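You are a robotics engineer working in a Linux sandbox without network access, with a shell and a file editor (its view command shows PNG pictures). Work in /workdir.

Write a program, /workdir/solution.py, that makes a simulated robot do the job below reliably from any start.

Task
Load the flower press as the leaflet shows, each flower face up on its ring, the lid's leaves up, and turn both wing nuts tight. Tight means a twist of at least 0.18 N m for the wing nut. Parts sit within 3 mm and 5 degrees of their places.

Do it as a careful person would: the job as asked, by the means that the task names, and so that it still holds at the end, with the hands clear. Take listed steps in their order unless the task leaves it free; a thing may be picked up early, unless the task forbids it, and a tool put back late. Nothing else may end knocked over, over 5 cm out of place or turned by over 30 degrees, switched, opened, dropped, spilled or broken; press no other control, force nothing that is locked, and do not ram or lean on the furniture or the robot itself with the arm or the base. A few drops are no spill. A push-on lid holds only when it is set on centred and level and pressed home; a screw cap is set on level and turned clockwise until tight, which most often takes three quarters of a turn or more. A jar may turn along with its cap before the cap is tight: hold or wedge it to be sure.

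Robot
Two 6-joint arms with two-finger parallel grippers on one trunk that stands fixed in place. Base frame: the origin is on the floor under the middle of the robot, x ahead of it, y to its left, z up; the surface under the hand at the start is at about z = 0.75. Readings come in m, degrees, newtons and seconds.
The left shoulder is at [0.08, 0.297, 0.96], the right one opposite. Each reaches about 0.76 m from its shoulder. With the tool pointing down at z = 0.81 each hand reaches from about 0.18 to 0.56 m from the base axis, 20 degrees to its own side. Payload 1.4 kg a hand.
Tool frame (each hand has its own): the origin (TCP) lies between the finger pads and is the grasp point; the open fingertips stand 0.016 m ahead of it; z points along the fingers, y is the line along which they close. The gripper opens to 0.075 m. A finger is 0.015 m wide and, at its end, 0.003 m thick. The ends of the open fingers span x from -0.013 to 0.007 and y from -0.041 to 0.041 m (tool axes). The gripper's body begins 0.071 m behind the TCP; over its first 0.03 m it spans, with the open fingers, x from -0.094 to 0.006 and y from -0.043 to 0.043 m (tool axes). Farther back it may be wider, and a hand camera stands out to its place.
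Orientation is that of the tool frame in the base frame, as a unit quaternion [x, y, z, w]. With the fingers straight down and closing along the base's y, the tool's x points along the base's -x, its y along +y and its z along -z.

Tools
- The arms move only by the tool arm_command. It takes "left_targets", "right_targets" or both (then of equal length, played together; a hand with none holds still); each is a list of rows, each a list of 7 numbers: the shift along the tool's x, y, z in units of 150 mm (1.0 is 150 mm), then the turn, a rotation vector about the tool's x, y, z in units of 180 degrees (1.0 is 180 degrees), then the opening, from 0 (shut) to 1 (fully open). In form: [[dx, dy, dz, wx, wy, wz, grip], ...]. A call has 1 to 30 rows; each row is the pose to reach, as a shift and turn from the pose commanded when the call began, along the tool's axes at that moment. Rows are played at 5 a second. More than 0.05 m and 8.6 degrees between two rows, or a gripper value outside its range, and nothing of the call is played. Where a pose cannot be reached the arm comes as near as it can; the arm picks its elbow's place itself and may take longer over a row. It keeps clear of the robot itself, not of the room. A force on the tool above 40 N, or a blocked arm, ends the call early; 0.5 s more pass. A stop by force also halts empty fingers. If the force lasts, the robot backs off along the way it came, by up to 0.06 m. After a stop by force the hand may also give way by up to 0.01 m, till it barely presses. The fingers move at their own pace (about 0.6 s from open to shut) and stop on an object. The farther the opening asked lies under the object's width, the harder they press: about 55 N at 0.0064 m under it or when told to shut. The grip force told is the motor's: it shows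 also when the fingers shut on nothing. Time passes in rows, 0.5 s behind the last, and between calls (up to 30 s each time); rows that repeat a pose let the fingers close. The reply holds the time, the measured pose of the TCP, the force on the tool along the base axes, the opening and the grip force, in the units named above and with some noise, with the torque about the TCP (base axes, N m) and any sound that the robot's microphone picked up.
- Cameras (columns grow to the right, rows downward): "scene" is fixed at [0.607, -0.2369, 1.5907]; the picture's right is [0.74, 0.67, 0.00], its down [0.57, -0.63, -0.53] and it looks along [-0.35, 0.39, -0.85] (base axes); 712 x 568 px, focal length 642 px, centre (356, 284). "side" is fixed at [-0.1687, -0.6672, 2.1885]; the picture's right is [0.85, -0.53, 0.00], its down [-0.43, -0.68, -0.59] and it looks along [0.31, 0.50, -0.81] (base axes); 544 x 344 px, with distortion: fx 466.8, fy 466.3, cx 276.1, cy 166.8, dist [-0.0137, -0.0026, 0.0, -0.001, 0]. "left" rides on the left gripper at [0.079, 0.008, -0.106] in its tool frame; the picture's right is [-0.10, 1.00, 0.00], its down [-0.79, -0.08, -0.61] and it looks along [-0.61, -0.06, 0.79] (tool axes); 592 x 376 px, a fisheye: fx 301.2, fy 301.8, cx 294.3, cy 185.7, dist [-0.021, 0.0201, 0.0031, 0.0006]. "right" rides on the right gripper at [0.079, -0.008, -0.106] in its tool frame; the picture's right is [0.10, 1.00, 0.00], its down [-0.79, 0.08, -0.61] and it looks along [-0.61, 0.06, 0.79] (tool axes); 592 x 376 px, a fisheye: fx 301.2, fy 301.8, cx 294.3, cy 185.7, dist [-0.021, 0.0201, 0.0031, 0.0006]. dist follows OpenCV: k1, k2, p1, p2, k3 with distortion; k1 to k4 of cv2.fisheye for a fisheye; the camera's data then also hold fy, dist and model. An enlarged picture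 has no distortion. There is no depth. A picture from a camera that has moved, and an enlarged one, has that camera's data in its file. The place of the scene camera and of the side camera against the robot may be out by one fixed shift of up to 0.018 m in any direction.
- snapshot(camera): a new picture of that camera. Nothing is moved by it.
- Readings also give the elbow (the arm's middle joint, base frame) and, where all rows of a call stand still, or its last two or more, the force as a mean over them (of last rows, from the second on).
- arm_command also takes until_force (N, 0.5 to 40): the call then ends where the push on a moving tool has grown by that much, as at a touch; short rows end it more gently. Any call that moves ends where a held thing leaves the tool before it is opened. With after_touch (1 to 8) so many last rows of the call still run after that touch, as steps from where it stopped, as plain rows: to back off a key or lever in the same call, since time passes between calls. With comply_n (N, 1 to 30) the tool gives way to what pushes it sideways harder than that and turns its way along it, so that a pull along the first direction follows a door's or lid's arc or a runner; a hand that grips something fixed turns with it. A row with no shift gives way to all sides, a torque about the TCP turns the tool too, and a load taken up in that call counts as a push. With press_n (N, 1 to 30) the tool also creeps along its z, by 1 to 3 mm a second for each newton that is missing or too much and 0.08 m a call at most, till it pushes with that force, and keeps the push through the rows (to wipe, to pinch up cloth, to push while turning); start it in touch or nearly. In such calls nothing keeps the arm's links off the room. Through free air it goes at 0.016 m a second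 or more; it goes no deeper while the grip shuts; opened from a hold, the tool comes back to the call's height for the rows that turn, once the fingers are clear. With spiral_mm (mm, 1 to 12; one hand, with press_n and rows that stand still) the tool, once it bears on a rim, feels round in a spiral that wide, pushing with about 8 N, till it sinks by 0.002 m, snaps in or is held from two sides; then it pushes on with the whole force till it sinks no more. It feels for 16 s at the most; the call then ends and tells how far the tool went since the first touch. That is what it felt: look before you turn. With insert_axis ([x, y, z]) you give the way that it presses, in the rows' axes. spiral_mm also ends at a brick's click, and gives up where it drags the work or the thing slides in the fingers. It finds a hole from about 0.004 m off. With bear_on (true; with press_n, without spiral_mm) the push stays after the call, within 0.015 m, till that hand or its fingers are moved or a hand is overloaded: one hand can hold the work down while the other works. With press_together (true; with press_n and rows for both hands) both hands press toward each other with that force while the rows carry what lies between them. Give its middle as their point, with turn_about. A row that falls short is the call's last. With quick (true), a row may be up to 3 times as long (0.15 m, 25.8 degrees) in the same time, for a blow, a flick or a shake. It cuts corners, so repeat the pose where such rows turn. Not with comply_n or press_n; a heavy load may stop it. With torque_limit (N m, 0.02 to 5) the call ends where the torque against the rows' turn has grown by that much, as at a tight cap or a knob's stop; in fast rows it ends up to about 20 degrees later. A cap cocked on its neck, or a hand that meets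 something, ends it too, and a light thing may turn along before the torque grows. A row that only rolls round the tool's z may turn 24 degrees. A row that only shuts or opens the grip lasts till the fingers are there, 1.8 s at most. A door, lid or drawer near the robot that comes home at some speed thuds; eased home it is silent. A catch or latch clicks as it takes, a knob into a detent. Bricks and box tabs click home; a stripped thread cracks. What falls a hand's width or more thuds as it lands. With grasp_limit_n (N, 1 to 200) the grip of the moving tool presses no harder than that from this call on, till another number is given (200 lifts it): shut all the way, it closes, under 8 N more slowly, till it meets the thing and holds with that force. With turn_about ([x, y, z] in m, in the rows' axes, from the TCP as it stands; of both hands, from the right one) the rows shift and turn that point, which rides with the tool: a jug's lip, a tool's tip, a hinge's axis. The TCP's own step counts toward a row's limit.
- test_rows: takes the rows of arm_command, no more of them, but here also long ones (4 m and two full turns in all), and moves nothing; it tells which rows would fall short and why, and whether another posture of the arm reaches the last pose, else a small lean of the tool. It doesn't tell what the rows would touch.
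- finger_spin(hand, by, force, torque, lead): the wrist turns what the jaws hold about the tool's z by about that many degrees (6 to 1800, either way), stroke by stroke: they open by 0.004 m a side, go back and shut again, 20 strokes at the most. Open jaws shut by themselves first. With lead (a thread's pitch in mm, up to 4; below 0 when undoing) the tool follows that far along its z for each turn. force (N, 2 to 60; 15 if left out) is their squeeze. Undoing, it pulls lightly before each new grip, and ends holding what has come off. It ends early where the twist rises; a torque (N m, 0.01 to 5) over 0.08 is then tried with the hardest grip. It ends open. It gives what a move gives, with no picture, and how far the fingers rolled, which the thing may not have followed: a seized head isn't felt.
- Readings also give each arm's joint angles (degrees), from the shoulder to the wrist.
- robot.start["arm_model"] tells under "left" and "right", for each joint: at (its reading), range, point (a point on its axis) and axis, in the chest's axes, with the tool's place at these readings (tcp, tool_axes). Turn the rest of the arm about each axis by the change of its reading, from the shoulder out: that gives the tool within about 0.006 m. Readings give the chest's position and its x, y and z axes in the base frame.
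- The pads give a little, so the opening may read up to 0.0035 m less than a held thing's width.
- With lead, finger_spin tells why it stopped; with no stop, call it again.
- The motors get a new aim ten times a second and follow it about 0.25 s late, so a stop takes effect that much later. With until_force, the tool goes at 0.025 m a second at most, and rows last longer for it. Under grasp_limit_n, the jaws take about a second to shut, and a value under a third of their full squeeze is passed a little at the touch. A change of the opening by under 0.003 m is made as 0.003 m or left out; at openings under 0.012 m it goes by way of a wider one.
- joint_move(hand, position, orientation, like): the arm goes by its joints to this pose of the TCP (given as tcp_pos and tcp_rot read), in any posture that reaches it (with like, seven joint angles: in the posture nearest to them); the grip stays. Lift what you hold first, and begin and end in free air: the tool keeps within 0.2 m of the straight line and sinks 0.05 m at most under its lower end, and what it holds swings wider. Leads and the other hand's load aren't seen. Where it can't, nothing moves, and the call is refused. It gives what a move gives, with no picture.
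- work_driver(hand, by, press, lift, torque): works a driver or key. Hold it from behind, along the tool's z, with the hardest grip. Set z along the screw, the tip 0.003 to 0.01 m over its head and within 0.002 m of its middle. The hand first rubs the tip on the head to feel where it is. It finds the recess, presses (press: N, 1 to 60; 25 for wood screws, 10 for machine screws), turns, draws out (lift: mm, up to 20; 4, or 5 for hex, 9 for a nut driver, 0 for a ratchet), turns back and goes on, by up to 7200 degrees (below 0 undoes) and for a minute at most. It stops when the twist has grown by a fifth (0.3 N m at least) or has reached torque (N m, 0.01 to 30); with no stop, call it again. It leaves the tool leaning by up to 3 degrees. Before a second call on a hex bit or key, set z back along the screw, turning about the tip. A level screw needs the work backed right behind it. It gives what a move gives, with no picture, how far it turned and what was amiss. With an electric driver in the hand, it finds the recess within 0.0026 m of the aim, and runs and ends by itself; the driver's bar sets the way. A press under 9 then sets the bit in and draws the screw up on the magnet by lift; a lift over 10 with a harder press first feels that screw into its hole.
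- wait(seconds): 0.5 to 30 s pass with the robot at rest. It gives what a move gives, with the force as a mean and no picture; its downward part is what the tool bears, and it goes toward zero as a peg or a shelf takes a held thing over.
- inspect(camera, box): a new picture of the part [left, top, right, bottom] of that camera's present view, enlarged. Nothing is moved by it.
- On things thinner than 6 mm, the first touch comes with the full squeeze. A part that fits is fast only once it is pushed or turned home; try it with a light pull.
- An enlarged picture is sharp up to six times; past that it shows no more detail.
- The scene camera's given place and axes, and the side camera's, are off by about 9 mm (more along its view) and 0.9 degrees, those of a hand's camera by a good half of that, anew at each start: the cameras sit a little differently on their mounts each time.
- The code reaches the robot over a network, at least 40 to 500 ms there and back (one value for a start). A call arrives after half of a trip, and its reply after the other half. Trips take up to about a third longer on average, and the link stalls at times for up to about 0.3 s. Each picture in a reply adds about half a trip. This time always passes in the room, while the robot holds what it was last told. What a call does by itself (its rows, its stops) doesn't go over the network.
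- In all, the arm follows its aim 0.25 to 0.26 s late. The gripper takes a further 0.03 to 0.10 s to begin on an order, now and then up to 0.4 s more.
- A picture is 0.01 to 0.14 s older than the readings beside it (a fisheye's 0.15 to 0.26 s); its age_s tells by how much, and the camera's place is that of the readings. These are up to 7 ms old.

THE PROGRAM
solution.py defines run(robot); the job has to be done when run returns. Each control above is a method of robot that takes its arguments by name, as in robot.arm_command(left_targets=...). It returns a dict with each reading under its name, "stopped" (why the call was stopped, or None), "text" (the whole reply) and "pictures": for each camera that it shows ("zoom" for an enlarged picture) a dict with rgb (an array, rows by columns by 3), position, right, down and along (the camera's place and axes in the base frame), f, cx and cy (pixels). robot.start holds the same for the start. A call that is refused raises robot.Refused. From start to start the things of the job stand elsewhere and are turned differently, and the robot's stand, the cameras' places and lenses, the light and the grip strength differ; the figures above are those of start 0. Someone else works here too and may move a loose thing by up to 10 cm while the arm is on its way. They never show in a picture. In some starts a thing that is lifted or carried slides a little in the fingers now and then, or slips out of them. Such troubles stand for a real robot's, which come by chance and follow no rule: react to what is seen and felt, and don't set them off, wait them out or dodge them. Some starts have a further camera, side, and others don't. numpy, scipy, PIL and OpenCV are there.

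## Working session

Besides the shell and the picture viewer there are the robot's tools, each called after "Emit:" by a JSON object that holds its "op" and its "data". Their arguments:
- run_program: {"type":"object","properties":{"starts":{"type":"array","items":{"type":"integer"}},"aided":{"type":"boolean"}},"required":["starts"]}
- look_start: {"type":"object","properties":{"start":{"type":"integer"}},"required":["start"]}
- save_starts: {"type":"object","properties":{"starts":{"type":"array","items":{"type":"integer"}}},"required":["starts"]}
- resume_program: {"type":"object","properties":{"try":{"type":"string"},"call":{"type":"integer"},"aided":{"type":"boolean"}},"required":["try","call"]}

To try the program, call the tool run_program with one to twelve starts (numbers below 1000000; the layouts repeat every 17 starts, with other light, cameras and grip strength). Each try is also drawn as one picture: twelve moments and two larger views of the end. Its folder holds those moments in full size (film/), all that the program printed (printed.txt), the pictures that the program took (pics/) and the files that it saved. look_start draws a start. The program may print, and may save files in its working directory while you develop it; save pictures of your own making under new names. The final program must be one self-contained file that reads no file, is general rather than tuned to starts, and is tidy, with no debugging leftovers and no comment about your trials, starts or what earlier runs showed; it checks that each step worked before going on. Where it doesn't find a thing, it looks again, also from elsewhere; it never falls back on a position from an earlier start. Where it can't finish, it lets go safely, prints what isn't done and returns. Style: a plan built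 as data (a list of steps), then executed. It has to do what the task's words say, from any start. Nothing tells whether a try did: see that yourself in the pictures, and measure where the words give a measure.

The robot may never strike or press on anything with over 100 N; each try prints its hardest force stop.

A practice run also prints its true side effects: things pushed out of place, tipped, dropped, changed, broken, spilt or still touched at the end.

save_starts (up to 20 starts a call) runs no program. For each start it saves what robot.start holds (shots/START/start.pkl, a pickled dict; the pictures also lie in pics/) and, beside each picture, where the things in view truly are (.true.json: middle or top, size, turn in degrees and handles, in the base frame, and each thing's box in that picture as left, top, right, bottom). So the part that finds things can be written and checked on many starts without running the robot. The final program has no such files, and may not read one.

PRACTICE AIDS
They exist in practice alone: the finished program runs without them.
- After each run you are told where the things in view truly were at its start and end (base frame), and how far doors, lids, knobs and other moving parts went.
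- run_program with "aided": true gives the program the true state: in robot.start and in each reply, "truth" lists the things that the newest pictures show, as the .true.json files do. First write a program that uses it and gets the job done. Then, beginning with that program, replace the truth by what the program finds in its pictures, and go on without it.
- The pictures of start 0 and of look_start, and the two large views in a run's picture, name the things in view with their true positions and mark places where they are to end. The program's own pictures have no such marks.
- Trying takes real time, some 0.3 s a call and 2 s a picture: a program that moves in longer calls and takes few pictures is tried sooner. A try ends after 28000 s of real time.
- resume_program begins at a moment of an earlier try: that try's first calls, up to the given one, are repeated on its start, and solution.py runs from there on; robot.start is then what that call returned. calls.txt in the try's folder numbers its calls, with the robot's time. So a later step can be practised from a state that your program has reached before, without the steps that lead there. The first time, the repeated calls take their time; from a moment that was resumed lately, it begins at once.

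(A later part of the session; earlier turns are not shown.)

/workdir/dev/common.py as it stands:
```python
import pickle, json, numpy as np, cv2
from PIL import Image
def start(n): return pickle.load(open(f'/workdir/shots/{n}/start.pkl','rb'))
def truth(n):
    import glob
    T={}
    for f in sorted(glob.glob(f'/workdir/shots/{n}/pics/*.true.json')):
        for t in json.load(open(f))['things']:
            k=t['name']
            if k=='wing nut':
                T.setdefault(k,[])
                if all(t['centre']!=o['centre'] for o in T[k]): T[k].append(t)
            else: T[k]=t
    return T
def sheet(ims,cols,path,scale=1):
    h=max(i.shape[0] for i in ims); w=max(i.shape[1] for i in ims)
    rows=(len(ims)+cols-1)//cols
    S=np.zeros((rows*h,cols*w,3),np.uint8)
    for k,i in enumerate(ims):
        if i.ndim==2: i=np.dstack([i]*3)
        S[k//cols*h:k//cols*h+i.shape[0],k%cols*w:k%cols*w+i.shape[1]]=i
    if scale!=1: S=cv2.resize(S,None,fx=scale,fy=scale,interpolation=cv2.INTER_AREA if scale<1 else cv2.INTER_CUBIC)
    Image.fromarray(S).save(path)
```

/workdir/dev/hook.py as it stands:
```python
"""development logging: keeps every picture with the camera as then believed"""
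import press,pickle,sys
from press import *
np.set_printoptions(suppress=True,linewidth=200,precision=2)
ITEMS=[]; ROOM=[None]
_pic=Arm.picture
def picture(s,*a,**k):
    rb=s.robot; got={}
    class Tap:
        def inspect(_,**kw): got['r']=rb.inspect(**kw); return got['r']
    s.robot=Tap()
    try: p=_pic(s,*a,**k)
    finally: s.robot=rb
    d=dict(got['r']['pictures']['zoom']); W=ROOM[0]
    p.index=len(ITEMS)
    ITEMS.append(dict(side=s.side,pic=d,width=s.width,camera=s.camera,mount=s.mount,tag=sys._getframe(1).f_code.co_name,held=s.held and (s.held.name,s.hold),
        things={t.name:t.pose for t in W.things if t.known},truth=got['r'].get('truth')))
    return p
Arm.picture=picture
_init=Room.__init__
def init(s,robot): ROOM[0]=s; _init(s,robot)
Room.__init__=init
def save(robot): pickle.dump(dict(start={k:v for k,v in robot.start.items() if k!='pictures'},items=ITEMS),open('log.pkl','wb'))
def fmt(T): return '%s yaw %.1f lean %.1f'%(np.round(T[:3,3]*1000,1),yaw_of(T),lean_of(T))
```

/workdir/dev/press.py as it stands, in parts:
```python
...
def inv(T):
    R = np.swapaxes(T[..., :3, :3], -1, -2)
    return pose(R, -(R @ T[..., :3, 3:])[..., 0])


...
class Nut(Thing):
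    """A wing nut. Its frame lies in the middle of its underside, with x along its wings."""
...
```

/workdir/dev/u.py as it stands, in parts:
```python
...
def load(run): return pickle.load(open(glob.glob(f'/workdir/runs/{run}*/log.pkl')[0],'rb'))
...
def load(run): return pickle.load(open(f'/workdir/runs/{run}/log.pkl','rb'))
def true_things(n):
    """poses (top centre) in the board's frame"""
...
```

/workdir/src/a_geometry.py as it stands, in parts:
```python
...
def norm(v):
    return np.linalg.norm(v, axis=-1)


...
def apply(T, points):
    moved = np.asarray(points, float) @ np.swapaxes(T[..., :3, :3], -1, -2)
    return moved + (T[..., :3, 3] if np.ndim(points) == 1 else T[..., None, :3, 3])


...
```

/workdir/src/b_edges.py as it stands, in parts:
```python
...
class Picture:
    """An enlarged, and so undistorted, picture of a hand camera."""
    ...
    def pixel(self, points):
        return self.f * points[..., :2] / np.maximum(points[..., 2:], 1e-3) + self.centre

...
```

```bash
cd /workdir
cd dev; python3 -c "
from u import *
ims=[]
for n in (19,24,25,27,28,29,30,32):
    I=[i for i in load('010_start%d'%n)['items'] if i['tag']=='run']; TT=true_things(n)
    for k,it in enumerate(I):
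        p=Picture(it['pic']); X=inv(it['camera'])@it['things']['board']@TT['nut%d'%(k//2)]; c=p.pixel(apply(X,Nut.MIDDLE)); r=p.f*.034/norm(X[:3,3])
        M=np.array([[115/r,0,115-c[0]*115/r],[0,115/r,115-c[1]*115/r]]); ims.append(cv2.warpAffine(p.rgb,M,(230,230),flags=cv2.INTER_AREA))
sheet(ims,8,'../v/a.png')"
```

```text
(no output)
```

View /workdir/v/a.png

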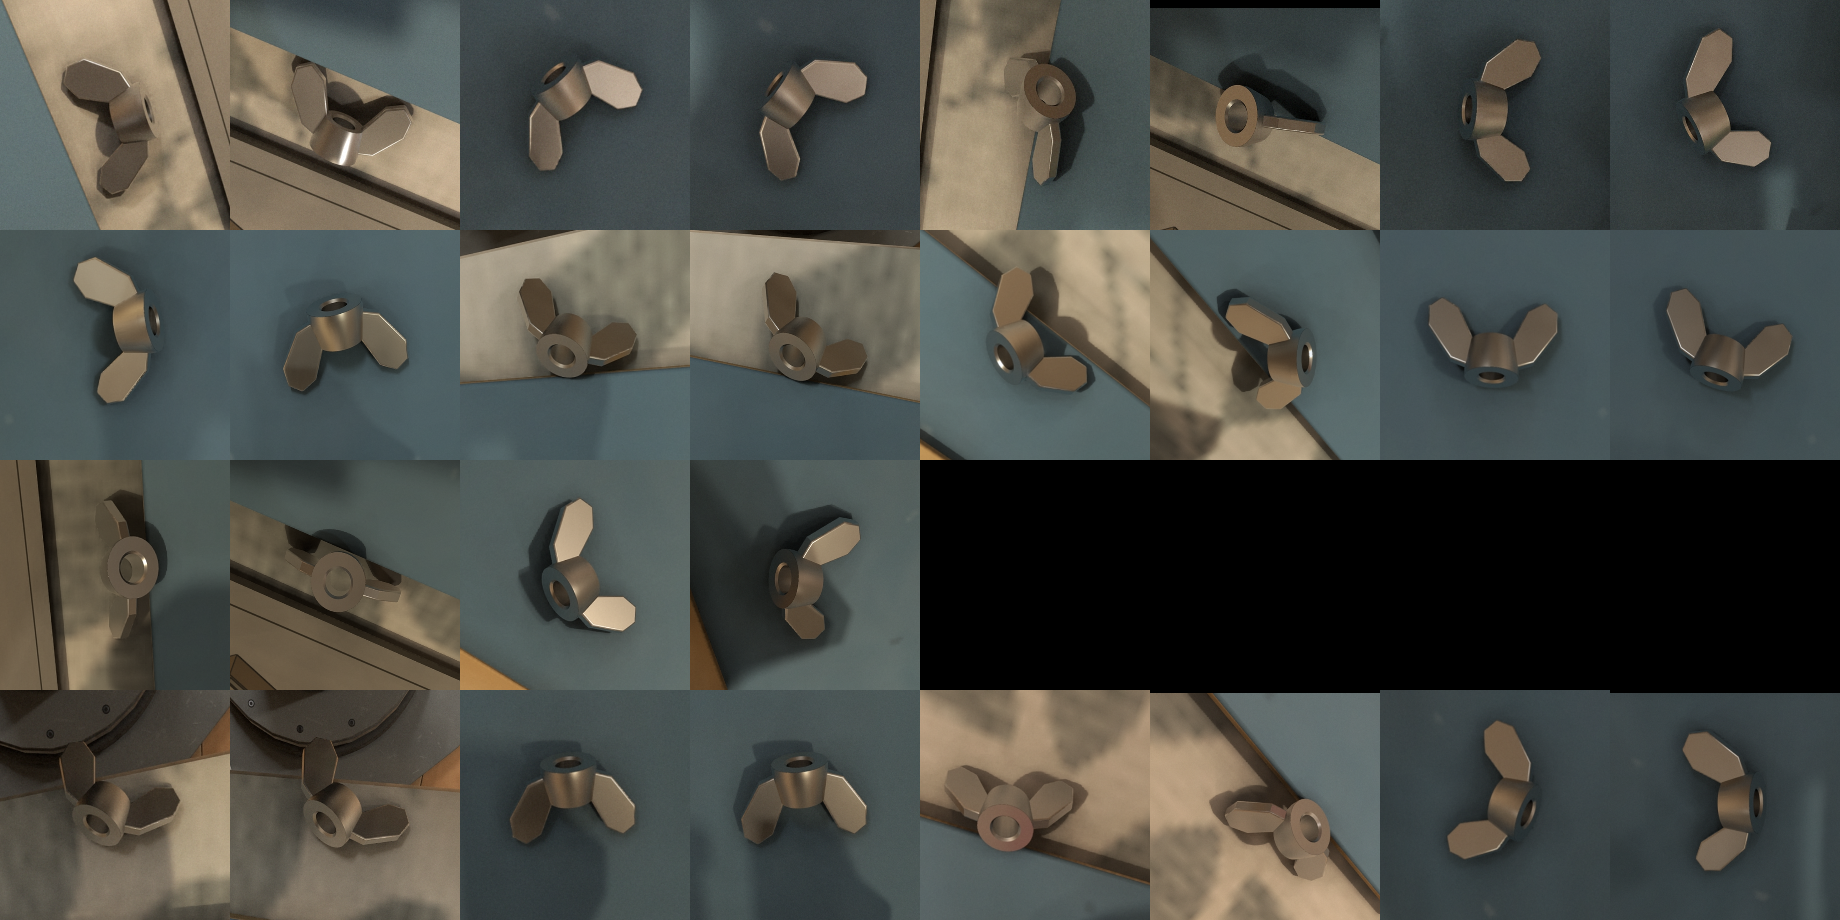

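```bash
cd /workdir && ls -la . src dev && wc -l src/*
```

```text
.:
total 52
drwxr-xr-x  9 agent agent 4096 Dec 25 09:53 .
drwxr-xr-x 22 root  root  4096 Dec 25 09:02 ..
-rwxr-xr-x  1 agent agent   59 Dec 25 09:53 build.sh
drwxr-xr-x  3 agent agent 4096 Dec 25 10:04 dev
-rwxr-xr-x  1 agent agent  112 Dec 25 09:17 mk.sh
drwxr-xr-x  2 agent agent 4096 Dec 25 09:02 pics
drwxr-xr-x 29 agent agent 4096 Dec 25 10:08 runs
drwxr-xr-x 19 agent agent 4096 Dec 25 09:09 shots
-rw-r--r--  1 agent agent   64 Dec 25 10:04 solution.py
drwxr-xr-x  2 agent agent 4096 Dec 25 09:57 src
drwxr-xr-x  3 agent agent 4096 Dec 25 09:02 start0
drwxr-xr-x  2 agent agent 4096 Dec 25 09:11 v

dev:
total 300
drwxr-xr-x 3 agent agent   4096 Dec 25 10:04 .
drwxr-xr-x 9 agent agent   4096 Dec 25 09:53 ..
drwxr-xr-x 2 agent agent   4096 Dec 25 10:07 __pycache__
-rw-r--r-- 1 agent agent 119280 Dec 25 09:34 armdata.pkl
-rw-r--r-- 1 agent agent   4749 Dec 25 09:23 base.py
-rw-r--r-- 1 agent agent   1652 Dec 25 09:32 bundle.py
-rw-r--r-- 1 agent agent    974 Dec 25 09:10 common.py
-rw-r--r-- 1 agent agent   1614 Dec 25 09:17 e1.py
-rw-r--r-- 1 agent agent   1982 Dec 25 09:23 e2.py
-rw-r--r-- 1 agent agent   1526 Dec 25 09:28 e3.py
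-rw-r--r-- 1 agent agent   1159 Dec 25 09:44 e4.py
-rw-r--r-- 1 agent agent    682 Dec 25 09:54 e5.py
-rw-r--r-- 1 agent agent    801 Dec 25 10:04 e6.py
-rw-r--r-- 1 agent agent   1017 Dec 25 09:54 fake.py
-rw-r--r-- 1 agent agent   1085 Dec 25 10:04 hook.py
-rw-r--r-- 1 agent agent   3771 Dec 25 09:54 log.pkl
-rw-r--r-- 1 agent agent   1455 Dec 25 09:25 m1.py
-rw-r--r-- 1 agent agent   1034 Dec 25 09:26 m2.py
-rw-r--r-- 1 agent agent    469 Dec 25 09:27 m3.py
-rw-r--r-- 1 agent agent   2286 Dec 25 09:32 m4.py
-rw-r--r-- 1 agent agent   2366 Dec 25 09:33 m5.py
-rw-r--r-- 1 agent agent   1963 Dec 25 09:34 m6.py
-rw-r--r-- 1 agent agent   1928 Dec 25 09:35 m7.py
-rw-r--r-- 1 agent agent    531 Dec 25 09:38 m8.py
-rw-r--r-- 1 agent agent   2974 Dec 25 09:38 m9.py
-rw-r--r-- 1 agent agent  47702 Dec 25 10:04 press.py
-rw-r--r-- 1 agent agent    134 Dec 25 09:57 sub.py
-rw-r--r-- 1 agent agent   1104 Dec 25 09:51 t1.py
-rw-r--r-- 1 agent agent    480 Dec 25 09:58 t2.py
-rw-r--r-- 1 agent agent    530 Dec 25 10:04 t3.py
-rw-r--r-- 1 agent agent   2027 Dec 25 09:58 u.py
-rw-r--r-- 1 agent agent   1101 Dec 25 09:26 vis.py
-rw-r--r-- 1 agent agent   5415 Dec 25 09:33 vision.py

src:
total 68
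drwxr-xr-x 2 agent agent  4096 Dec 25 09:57 .
drwxr-xr-x 9 agent agent  4096 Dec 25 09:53 ..
-rw-r--r-- 1 agent agent  7039 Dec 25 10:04 a_geometry.py
-rw-r--r-- 1 agent agent 10756 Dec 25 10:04 b_edges.py
-rw-r--r-- 1 agent agent  8197 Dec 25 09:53 c_arm.py
-rw-r--r-- 1 agent agent  5341 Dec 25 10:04 d_things.py
-rw-r--r-- 1 agent agent  7842 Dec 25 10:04 f_room.py
-rw-r--r-- 1 agent agent  8527 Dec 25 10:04 g_sight.py
  220 src/a_geometry.py
  221 src/b_edges.py
  168 src/c_arm.py
  124 src/d_things.py
  139 src/f_room.py
  172 src/g_sight.py
 1044 total
```

```bash
cd /workdir && cat src/a_geometry.py src/b_edges.py
```

```text
"""Loads the flower press as its leaflet shows and turns both wing nuts tight.

The arms' readings are some degrees off, so every picture of a hand camera feeds one filter that
holds the errors of both arms and the poses of the things. Lengths are in m, angles in degrees.
"""
import functools
import itertools

import cv2
import numpy as np
from scipy import ndimage
from scipy.optimize import least_squares
from scipy.spatial.transform import Rotation

MM = 1e-3
UP = np.array([0.0, 0.0, 1.0])


class Setback(Exception):
    """A step did not come off, but may if it is tried again."""


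# ------------------------------------------------------------------------------------- geometry

def turn(axis, angle):
    angle = np.radians(np.asarray(angle, float))
    i, j = (axis + 1) % 3, (axis + 2) % 3
    R = np.zeros(angle.shape + (3, 3))
    R[..., axis, axis] = 1
    R[..., i, i] = R[..., j, j] = np.cos(angle)
    R[..., j, i], R[..., i, j] = np.sin(angle), -np.sin(angle)
    return R


def rx(angle):
    return turn(0, angle)


def ry(angle):
    return turn(1, angle)


def rz(angle):
    return turn(2, angle)


def rot(vector):
    return Rotation.from_rotvec(vector, degrees=True).as_matrix()


def rotvec(R):
    return Rotation.from_matrix(R).as_rotvec(degrees=True)


def vec(x, y, z):
    return np.stack(np.broadcast_arrays(x, y, z), -1).astype(float)


def norm(v):
    return np.linalg.norm(v, axis=-1)


def unit(v):
    return v / (norm(v)[..., None] + 1e-12)


def wrap(angle, period=360):
    return (angle + period / 2) % period - period / 2


def pose(R=np.eye(3), p=(0, 0, 0)):
    p = np.asarray(p, float)
    T = np.zeros(np.broadcast_shapes(R.shape[:-2], p.shape[:-1]) + (4, 4))
    T[..., :3, :3], T[..., :3, 3], T[..., 3, 3] = R, p, 1
    return T


def shift(x=0.0, y=0.0, z=0.0):
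    return pose(p=vec(x, y, z))


def inv(T):
    R = np.swapaxes(T[..., :3, :3], -1, -2)
    return pose(R, -(R @ T[..., :3, 3:])[..., 0])


def apply(T, points):
    moved = np.asarray(points, float) @ np.swapaxes(T[..., :3, :3], -1, -2)
    return moved + (T[..., :3, 3] if np.ndim(points) == 1 else T[..., None, :3, 3])


def twist(v):
    return pose(rot(v[..., 3:]), v[..., :3])


def untwist(T):
    return np.concatenate([T[..., :3, 3], rotvec(T[..., :3, :3])], -1)


def nudged(T, v):
    """T shifted along the world's axes and turned about them, through its own origin."""
    return pose(rot(v[..., 3:]) @ T[..., :3, :3], T[..., :3, 3] + v[..., :3])


def gap(A, B):
    """The nudge that takes A to B."""
    R = B[..., :3, :3] @ np.swapaxes(A[..., :3, :3], -1, -2)
    return np.concatenate([B[..., :3, 3] - A[..., :3, 3], rotvec(R)], -1)


def yaw_of(T):
    return np.degrees(np.arctan2(T[..., 1, 0], T[..., 0, 0]))


def lean_of(T):
    return np.degrees(np.arccos(np.clip(T[..., 2, 2], -1, 1)))


def grid(*axes):
    """Every combination of the values, as one array for each axis."""
    return np.array(list(itertools.product(*axes)), float).T


def on_level(camera, rays, height):
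    """Where the camera's rays meet the level plane at this height."""
    rays = rays @ camera[:3, :3].T
    return camera[:3, 3] + rays * (camera[2, 3] - height) / np.maximum(-rays[..., 2:], 0.02)


DOWN = np.diag([-1.0, 1.0, -1.0])


def hand(p, heading=0.0, tilt=0.0, roll=0.0):
    """A tool pose. The camera looks toward the heading, and a tilt points the fingers that way."""
    return pose(rz(heading) @ DOWN @ ry(-np.asarray(tilt)) @ rx(roll), p)


# ----------------------------------------------------------------------------------- kinematics

SHOULDER, UPPER_ARM, FOREARM, FOREARM_BEND, WRIST_LINK = 0.02, 0.264, 0.2523, 13.76, 0.074
WRIST_TO_TCP = np.array([0.044, 0, 0.1663])
JOINT_RANGE = np.array([[-110, -80, 22, -88, -88, -118], [110, 118, 172, 88, 88, 118]])


def forward(q):
    """The tool's pose against the shoulder."""
    links = np.radians(np.cumsum(q[..., 1:4], -1) - [0, FOREARM_BEND, 0])
    lengths = np.array([UPPER_ARM, FOREARM, WRIST_LINK])
    wrist = vec(SHOULDER + np.sin(links) @ lengths, 0, np.cos(links) @ lengths)
    R = ry(q[..., 1:4].sum(-1) - 180) @ rx(q[..., 4]) @ rz(q[..., 5]) @ DOWN
    return pose(rz(q[..., 0])) @ pose(R, wrist + R @ WRIST_TO_TCP)


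def inverse(T):
    """The joint angles, elbow up. Beyond the arm's reach the elbow comes out straight."""
    wrist = apply(T, -WRIST_TO_TCP)
    swing = np.degrees(np.arctan2(wrist[..., 1], wrist[..., 0]))
    M = rz(-swing) @ T[..., :3, :3] @ DOWN
    pitch = np.arctan2(M[..., 0, 2], M[..., 2, 2])
    r = norm(wrist[..., :2]) - SHOULDER + WRIST_LINK * np.sin(pitch)
    z = wrist[..., 2] + WRIST_LINK * np.cos(pitch)
    cosine = (r * r + z * z - UPPER_ARM ** 2 - FOREARM ** 2) / (2 * UPPER_ARM * FOREARM)
    bend = np.arccos(np.clip(cosine, -1, 1))
    upper = np.arctan2(r, z) - np.arctan2(FOREARM * np.sin(bend),
                                          UPPER_ARM + FOREARM * np.cos(bend))
    elbow = bend + np.radians(FOREARM_BEND)
    rest = [upper, elbow, np.pi + pitch - upper - elbow, np.arcsin(np.clip(-M[..., 1, 2], -1, 1)),
            np.arctan2(M[..., 1, 0], M[..., 1, 1])]
    return np.stack([swing, *np.degrees(rest)], -1)


def droop(q):
    """How far the hand's weight bends the wrist joints beyond their readings."""
    pitch, side = np.radians(q[..., 1:4].sum(-1) - 180), np.radians(q[..., 4])
    bent = np.zeros(q.shape)
    bent[..., 3] = -0.75 * np.sin(pitch) * (0.5 + 0.5 * np.cos(side))
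    bent[..., 4] = -0.66 * np.sin(side) * np.cos(pitch)
    return bent


class Belief:
    """An extended Kalman filter whose state grows by slots."""

    def __init__(self):
        self.x, self.P = np.zeros(0), np.zeros((0, 0))

    def add(self, mean, spread):
        slot = len(self.x) + np.arange(len(spread))
        self.x, self.P = np.pad(self.x, (0, len(slot))), np.pad(self.P, (0, len(slot)))
        self.reset(slot, mean, spread)
        return slot

    def reset(self, slot, mean, spread):
        self.P[slot], self.P[:, slot] = 0, 0
        self.x[slot], self.P[slot, slot] = mean, np.square(spread)

    def linearise(self, slot, model, x):
        values = model(x[slot] + 1e-6 * np.vstack([np.zeros(len(slot)), np.eye(len(slot))]))
        return values[0], (values[1:] - values[0]).T / 1e-6

    def covariance(self, slot, model):
        J = self.linearise(slot, model, self.x)[1]
        return J @ self.P[np.ix_(slot, slot)] @ J.T

    def update(self, slot, residual, noise, gate=np.inf):
        """Brings the residual toward zero, unless that is too much of a surprise."""
        x = self.x
        for _ in range(3):
            r, J = self.linearise(slot, residual, x)
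            r = r - J @ (x - self.x)[slot]
            cross = self.P[:, slot] @ J.T
            weight = np.linalg.inv(J @ cross[slot] + noise)
            x = self.x - cross @ weight @ r
        self.surprise = r @ weight @ r
        if self.surprise > gate:
            return False
        P = self.P - cross @ weight @ cross.T
        self.x, self.P = x, (P + P.T) / 2
        return True

# ------------------------------------------------------------------------ edge models of things
# A model maps the eye's place to the edge points seen from there: point, tangent, kind, weight.

OUTLINE, MARK, STROKE = 0, 1, 2
STUD = 79.3 * MM
RING = 44.1 * MM
STUD_HEIGHT = 34 * MM


def segment(a, b, count, kind=OUTLINE):
    a, b = np.asarray(a, float), np.asarray(b, float)
    points = a + (b - a) * ((np.arange(count) + 0.5) / count)[:, None]
    return np.column_stack([points, np.tile([*unit(b - a), kind, 1], (count, 1))])


def circle(centre, radius, count, kind=OUTLINE, weight=1.0):
    t = np.arange(count) * 2 * np.pi / count
    return np.column_stack([centre + radius * vec(np.cos(t), np.sin(t), 0),
                            vec(-np.sin(t), np.cos(t), 0), np.tile([kind, weight], (count, 1))])


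def slab_edges(eye, size, spacing=4 * MM):
    corners = np.array([[-1, -1, 0], [1, -1, 0], [1, 1, 0], [-1, 1, 0]]) * size / 2
    sides = []
    for a, b in zip(corners, np.roll(corners, -1, 0)):
        drop = UP * size[2] * (np.cross(b - a, UP) @ (eye - a) > 0)
        sides.append(segment(a - drop, b - drop, int(norm(b - a) / spacing)))
    return np.vstack(sides)


def stud_edges(eye, height):
    edges = []
    for foot in vec([-STUD, STUD], 0, 0):
        across = 3 * MM * unit(np.cross(UP, eye - foot))
        edges += [segment(foot + side, foot + side + UP * (height - MM), 8, MARK)
                  for side in (across, -across)]
    return np.vstack(edges)


def leaf_edges():
    edges = [circle(np.zeros(3), 5.4 * MM, 12, MARK)]
    for sx, sy, x in grid((-1, 1), (-1, 1), (11.3, 24.5, 37.7)).T:
        leaf = (vec([0, 8.6, 11.6, 3], [0, 5.6, 15.7, 10.2], 0) + [x, 0, 0]) * [sx, sy, 1] * MM
        edges += [segment(0.8 * a + 0.2 * b, 0.2 * a + 0.8 * b, 1, MARK)
                  for a, b in zip(leaf, np.roll(leaf, -1, 0))]
    return np.vstack(edges)


HOLES = np.vstack([circle(vec(x, 0, -0.5 * MM), 3.3 * MM, 12, weight=0.5) for x in (-STUD, STUD)])
RINGS = np.vstack([circle(vec(x, 0, 0), 17.8 * MM, 28, STROKE) for x in (-RING, 0, RING)])
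LEAVES = leaf_edges()
FINGER = MM * np.array([[6, 23.1, -50], [5.75, 7.36, -11.9], [5.63, 2.66, 14.46],
                        [5.39, 1.72, 15.46], [4.63, 0.2, 15.5], [-5.92, 0.2, 15.3],
                        [-18.4, 0.13, 0.2], [-38.65, 1.5, -22.25]])
FINGERTIP = 15.5 * MM


def finger_edges(width):
    edges = []
    for side in (1, -1):
        line = (FINGER + [0, width / 2, 0]) * [1, side, 1]
        edges += [segment(*piece) for piece in zip(line, line[1:], (14, 12, 3, 3, 8, 8, 10))]
    return np.vstack(edges)


# ------------------------------------------------------------------------------------- pictures

class Picture:
    """An enlarged, and so undistorted, picture of a hand camera."""

    def __init__(self, data):
        self.rgb, self.f = data["rgb"], data["f"]
        self.centre = np.array([data["cx"], data["cy"]]) - 0.5
        axes = np.column_stack([data["right"], data["down"], data["along"]])
        self.told = pose(Rotation.from_matrix(axes).as_matrix(), data["position"])
        log = np.log(cv2.GaussianBlur(self.rgb.astype(np.float32), (0, 0), 0.7) + 12)
        self.colour = np.dstack([log.mean(2), 1.5 * (log[..., 0] - log[..., 1]),
                                 1.5 * (log[..., 1] - log[..., 2])])
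        self.hidden = np.zeros(self.rgb.shape[:2], np.uint8)

    def pixel(self, points):
        return self.f * points[..., :2] / np.maximum(points[..., 2:], 1e-3) + self.centre

    def ray(self, pixels):
        offset = (pixels - self.centre) / self.f
        return unit(vec(offset[..., 0], offset[..., 1], 1))

    def sample(self, image, pixels, mode=cv2.INTER_LINEAR):
        flat = np.float32(pixels).reshape(-1, pixels.shape[-2], 2)
        values = cv2.remap(image, flat, None, mode, borderMode=cv2.BORDER_REPLICATE)
        return values.reshape(pixels.shape[:-1] + image.shape[2:])

    def sees(self, pixels):
        inside = ((pixels >= 3) & (pixels < np.array(self.hidden.shape[::-1]) - 4)).all(-1)
        return inside & (self.sample(self.hidden, pixels, cv2.INTER_NEAREST) == 0)

    def hide(self, points, rim=3):
        """Marks the convex hull of these points (camera frame) as not to be used."""
        hull = cv2.convexHull(np.int32(np.clip(self.pixel(points).round(), -2e4, 2e4)))
        cv2.fillConvexPoly(self.hidden, hull, 1)
        cv2.polylines(self.hidden, [hull], True, 1, 2 * rim)

    def hide_fingers(self, mount, width):
        back = [[-0.06, 0.003, -0.04], [0.006, 0.003, -0.06], [0.006, 0.027, -0.06]]
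        for side in (1, -1):
            finger = (np.vstack([FINGER, back]) + [0, width / 2, 0]) * [1, side, 1]
            self.hide(apply(inv(mount), finger))
        self.hide(apply(inv(mount), grid([0.006], (-0.09, 0.09), (-0.053, -0.13)).T))

    def board_mask(self):
        blueness = cv2.blur(-self.colour[..., 1] - self.colour[..., 2], (3, 3))
        blueness[self.hidden > 0] = -1
        typical = np.median(blueness[blueness > min(0.1, np.percentile(blueness, 95))])
        patches, count = ndimage.label(ndimage.binary_opening(blueness > 0.5 * typical - 0.1,
                                                              iterations=2))
        areas = np.bincount(patches.ravel())
        areas[0] = 0
        return (areas > 0.1 * areas.max())[patches]

    def board_colour(self):
        return np.median(self.colour[self.board_mask()][::7], 0)

    def flattened(self, plane, half_x, half_y, cell):
        """The picture laid on a plane: places in it, colours against the board's, and cover."""
        places = vec(*np.meshgrid(np.arange(-half_x, half_x, cell),
                                  np.arange(-half_y, half_y, cell), indexing="ij"), 0)
        points = apply(plane, places)
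        pixels = self.pixel(points)
        colours = self.sample(self.colour, pixels) - self.board_colour
        return places, colours, self.sees(pixels) & (points[..., 2] > 0.02)

    def rosette(self, plane, colour, half_x, half_y, cell):
        """The place on a plane of a ring of petals of this colour, if there is one."""
        places, colours, covered = self.flattened(plane, half_x, half_y, cell)
        petal = covered * (norm((colours - colour)[..., 1:] / [0.45, 0.55]) < 1)
        size = int(0.021 / cell)
        radius = cell * np.hypot(*np.mgrid[-size:size + 1, -size:size + 1])

        def share(inner, outer):
            ring = np.float32((radius >= inner) & (radius < outer))
            count, cover = (cv2.filter2D(np.float32(image), -1, ring, borderType=0)
                            for image in (petal, covered))
            return count / np.maximum(cover, 0.4 * ring.sum())

        score = share(0.005, 0.0145) - share(0.0145, 0.02) - 0.3 * share(0, 0.0045)
        if score.max() < 0.35:
            return None
        peak = places[np.unravel_index(score.argmax(), score.shape)]
        return places[(score > score.max() - 0.03) & (norm(places - peak) < 0.004)].mean(0)

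    def crossings(self, pixels, normals, kinds, reach):
        """The edges that cross each normal within reach: their offsets and their strengths."""
        steps = np.arange(-reach - 3, reach + 4.0)
        line = pixels[:, None] + normals[:, None] * steps[:, None]
        along = normals[:, None, ::-1] * [-1.5, 1.5]
        profile = sum(self.sample(self.colour, line + k * along) for k in (-1, 0, 1)) / 3
        light = profile[..., 0]
        stroke = 2 * (np.minimum(light[:, :-4], light[:, 4:]) - light[:, 2:-2])
        strength = np.where(kinds[:, None] == STROKE, np.maximum(stroke, 0),
                            norm(profile[:, 3:-1] - profile[:, 1:-3]))
        a, b, c = strength[:, :-2], strength[:, 1:-1], strength[:, 2:]
        peak = (b >= a) & (b > c) & (b > 0.05)
        offsets = steps[3:-3] + peak * (a - c) / np.minimum(2 * (a - 2 * b + c), -1e-6)
        return offsets, b * peak


class Fit:
    """Draws an edge model onto the edges of a picture, from a guess of its pose in the camera.

    The spread is the covariance of the guess, and the result's information is that of the edges
    alone, both as twists in the thing's own frame.
    """

    def __init__(self, picture, model, guess, spread, reaches):
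        self.pose, self.match, self.seen, self.information = guess, 0.0, 0.0, np.zeros((6, 6))
        self.marked, prior = 0.0, np.linalg.inv(spread)
        for reach in reaches:
            edges = model(inv(self.pose)[:3, 3])
            points = apply(self.pose, edges[:, :3])
            pixels = picture.pixel(points)
            ahead = picture.pixel(points + 1e-4 * edges[:, 3:6] @ self.pose[:3, :3].T)
            normals = unit(ahead - pixels)[:, ::-1] * [1, -1]
            shown = picture.sees(pixels) & (points[:, 2] > 0.02)
            if shown.sum() < 12:
                self.match = self.seen = 0.0
                return
            edges, pixels, normals = edges[shown], pixels[shown], normals[shown]
            offsets, strength = picture.crossings(pixels, normals, edges[:, 6], reach)
            aims = (pixels * normals).sum(1)[:, None] + offsets
            merit = strength / (strength.max(1, keepdims=True) + 1e-9)
            merit = np.minimum(merit * np.minimum(1, strength / 0.15), 0.7)
            for scale in np.geomspace(0.7 * reach, max(0.5, 0.2 * reach), 4):
                points = apply(self.pose, edges[:, :3])
                misses = aims - (picture.pixel(points) * normals).sum(1)[:, None]
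                weights = merit / (1 + (misses / scale) ** 2) ** 2
                best = np.arange(len(edges)), weights.argmax(1)
                misses, weights = misses[best], weights[best] * edges[:, 7]
                slope = np.column_stack([normals, -(normals * points[:, :2]).sum(1) / points[:, 2]])
                slope = slope * (picture.f / points[:, 2:]) @ self.pose[:3, :3]
                J = np.column_stack([slope, np.radians(np.cross(edges[:, :3], slope))])
                self.information = (J.T * weights) @ J
                pull = (J.T * weights) @ misses / scale ** 2
                pull += prior @ untwist(inv(self.pose) @ guess)
                step = np.linalg.solve(self.information / scale ** 2 + prior, pull)
                self.pose = self.pose @ twist(step)
            self.seen = shown.mean()
            hit = (abs(misses) < 2 * scale) & (weights > 0.1 * edges[:, 7])
            self.match = hit.mean()
            marks = edges[:, 6] != OUTLINE
            self.marked = hit[marks].mean() if marks.sum() > 6 else 1.0

    @property
    def good(self):
        return self.match > 0.62 and self.marked > 0.45 and self.seen > 0.5


def spread_of(*deviations):
    return np.diag(np.square(deviations))
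```

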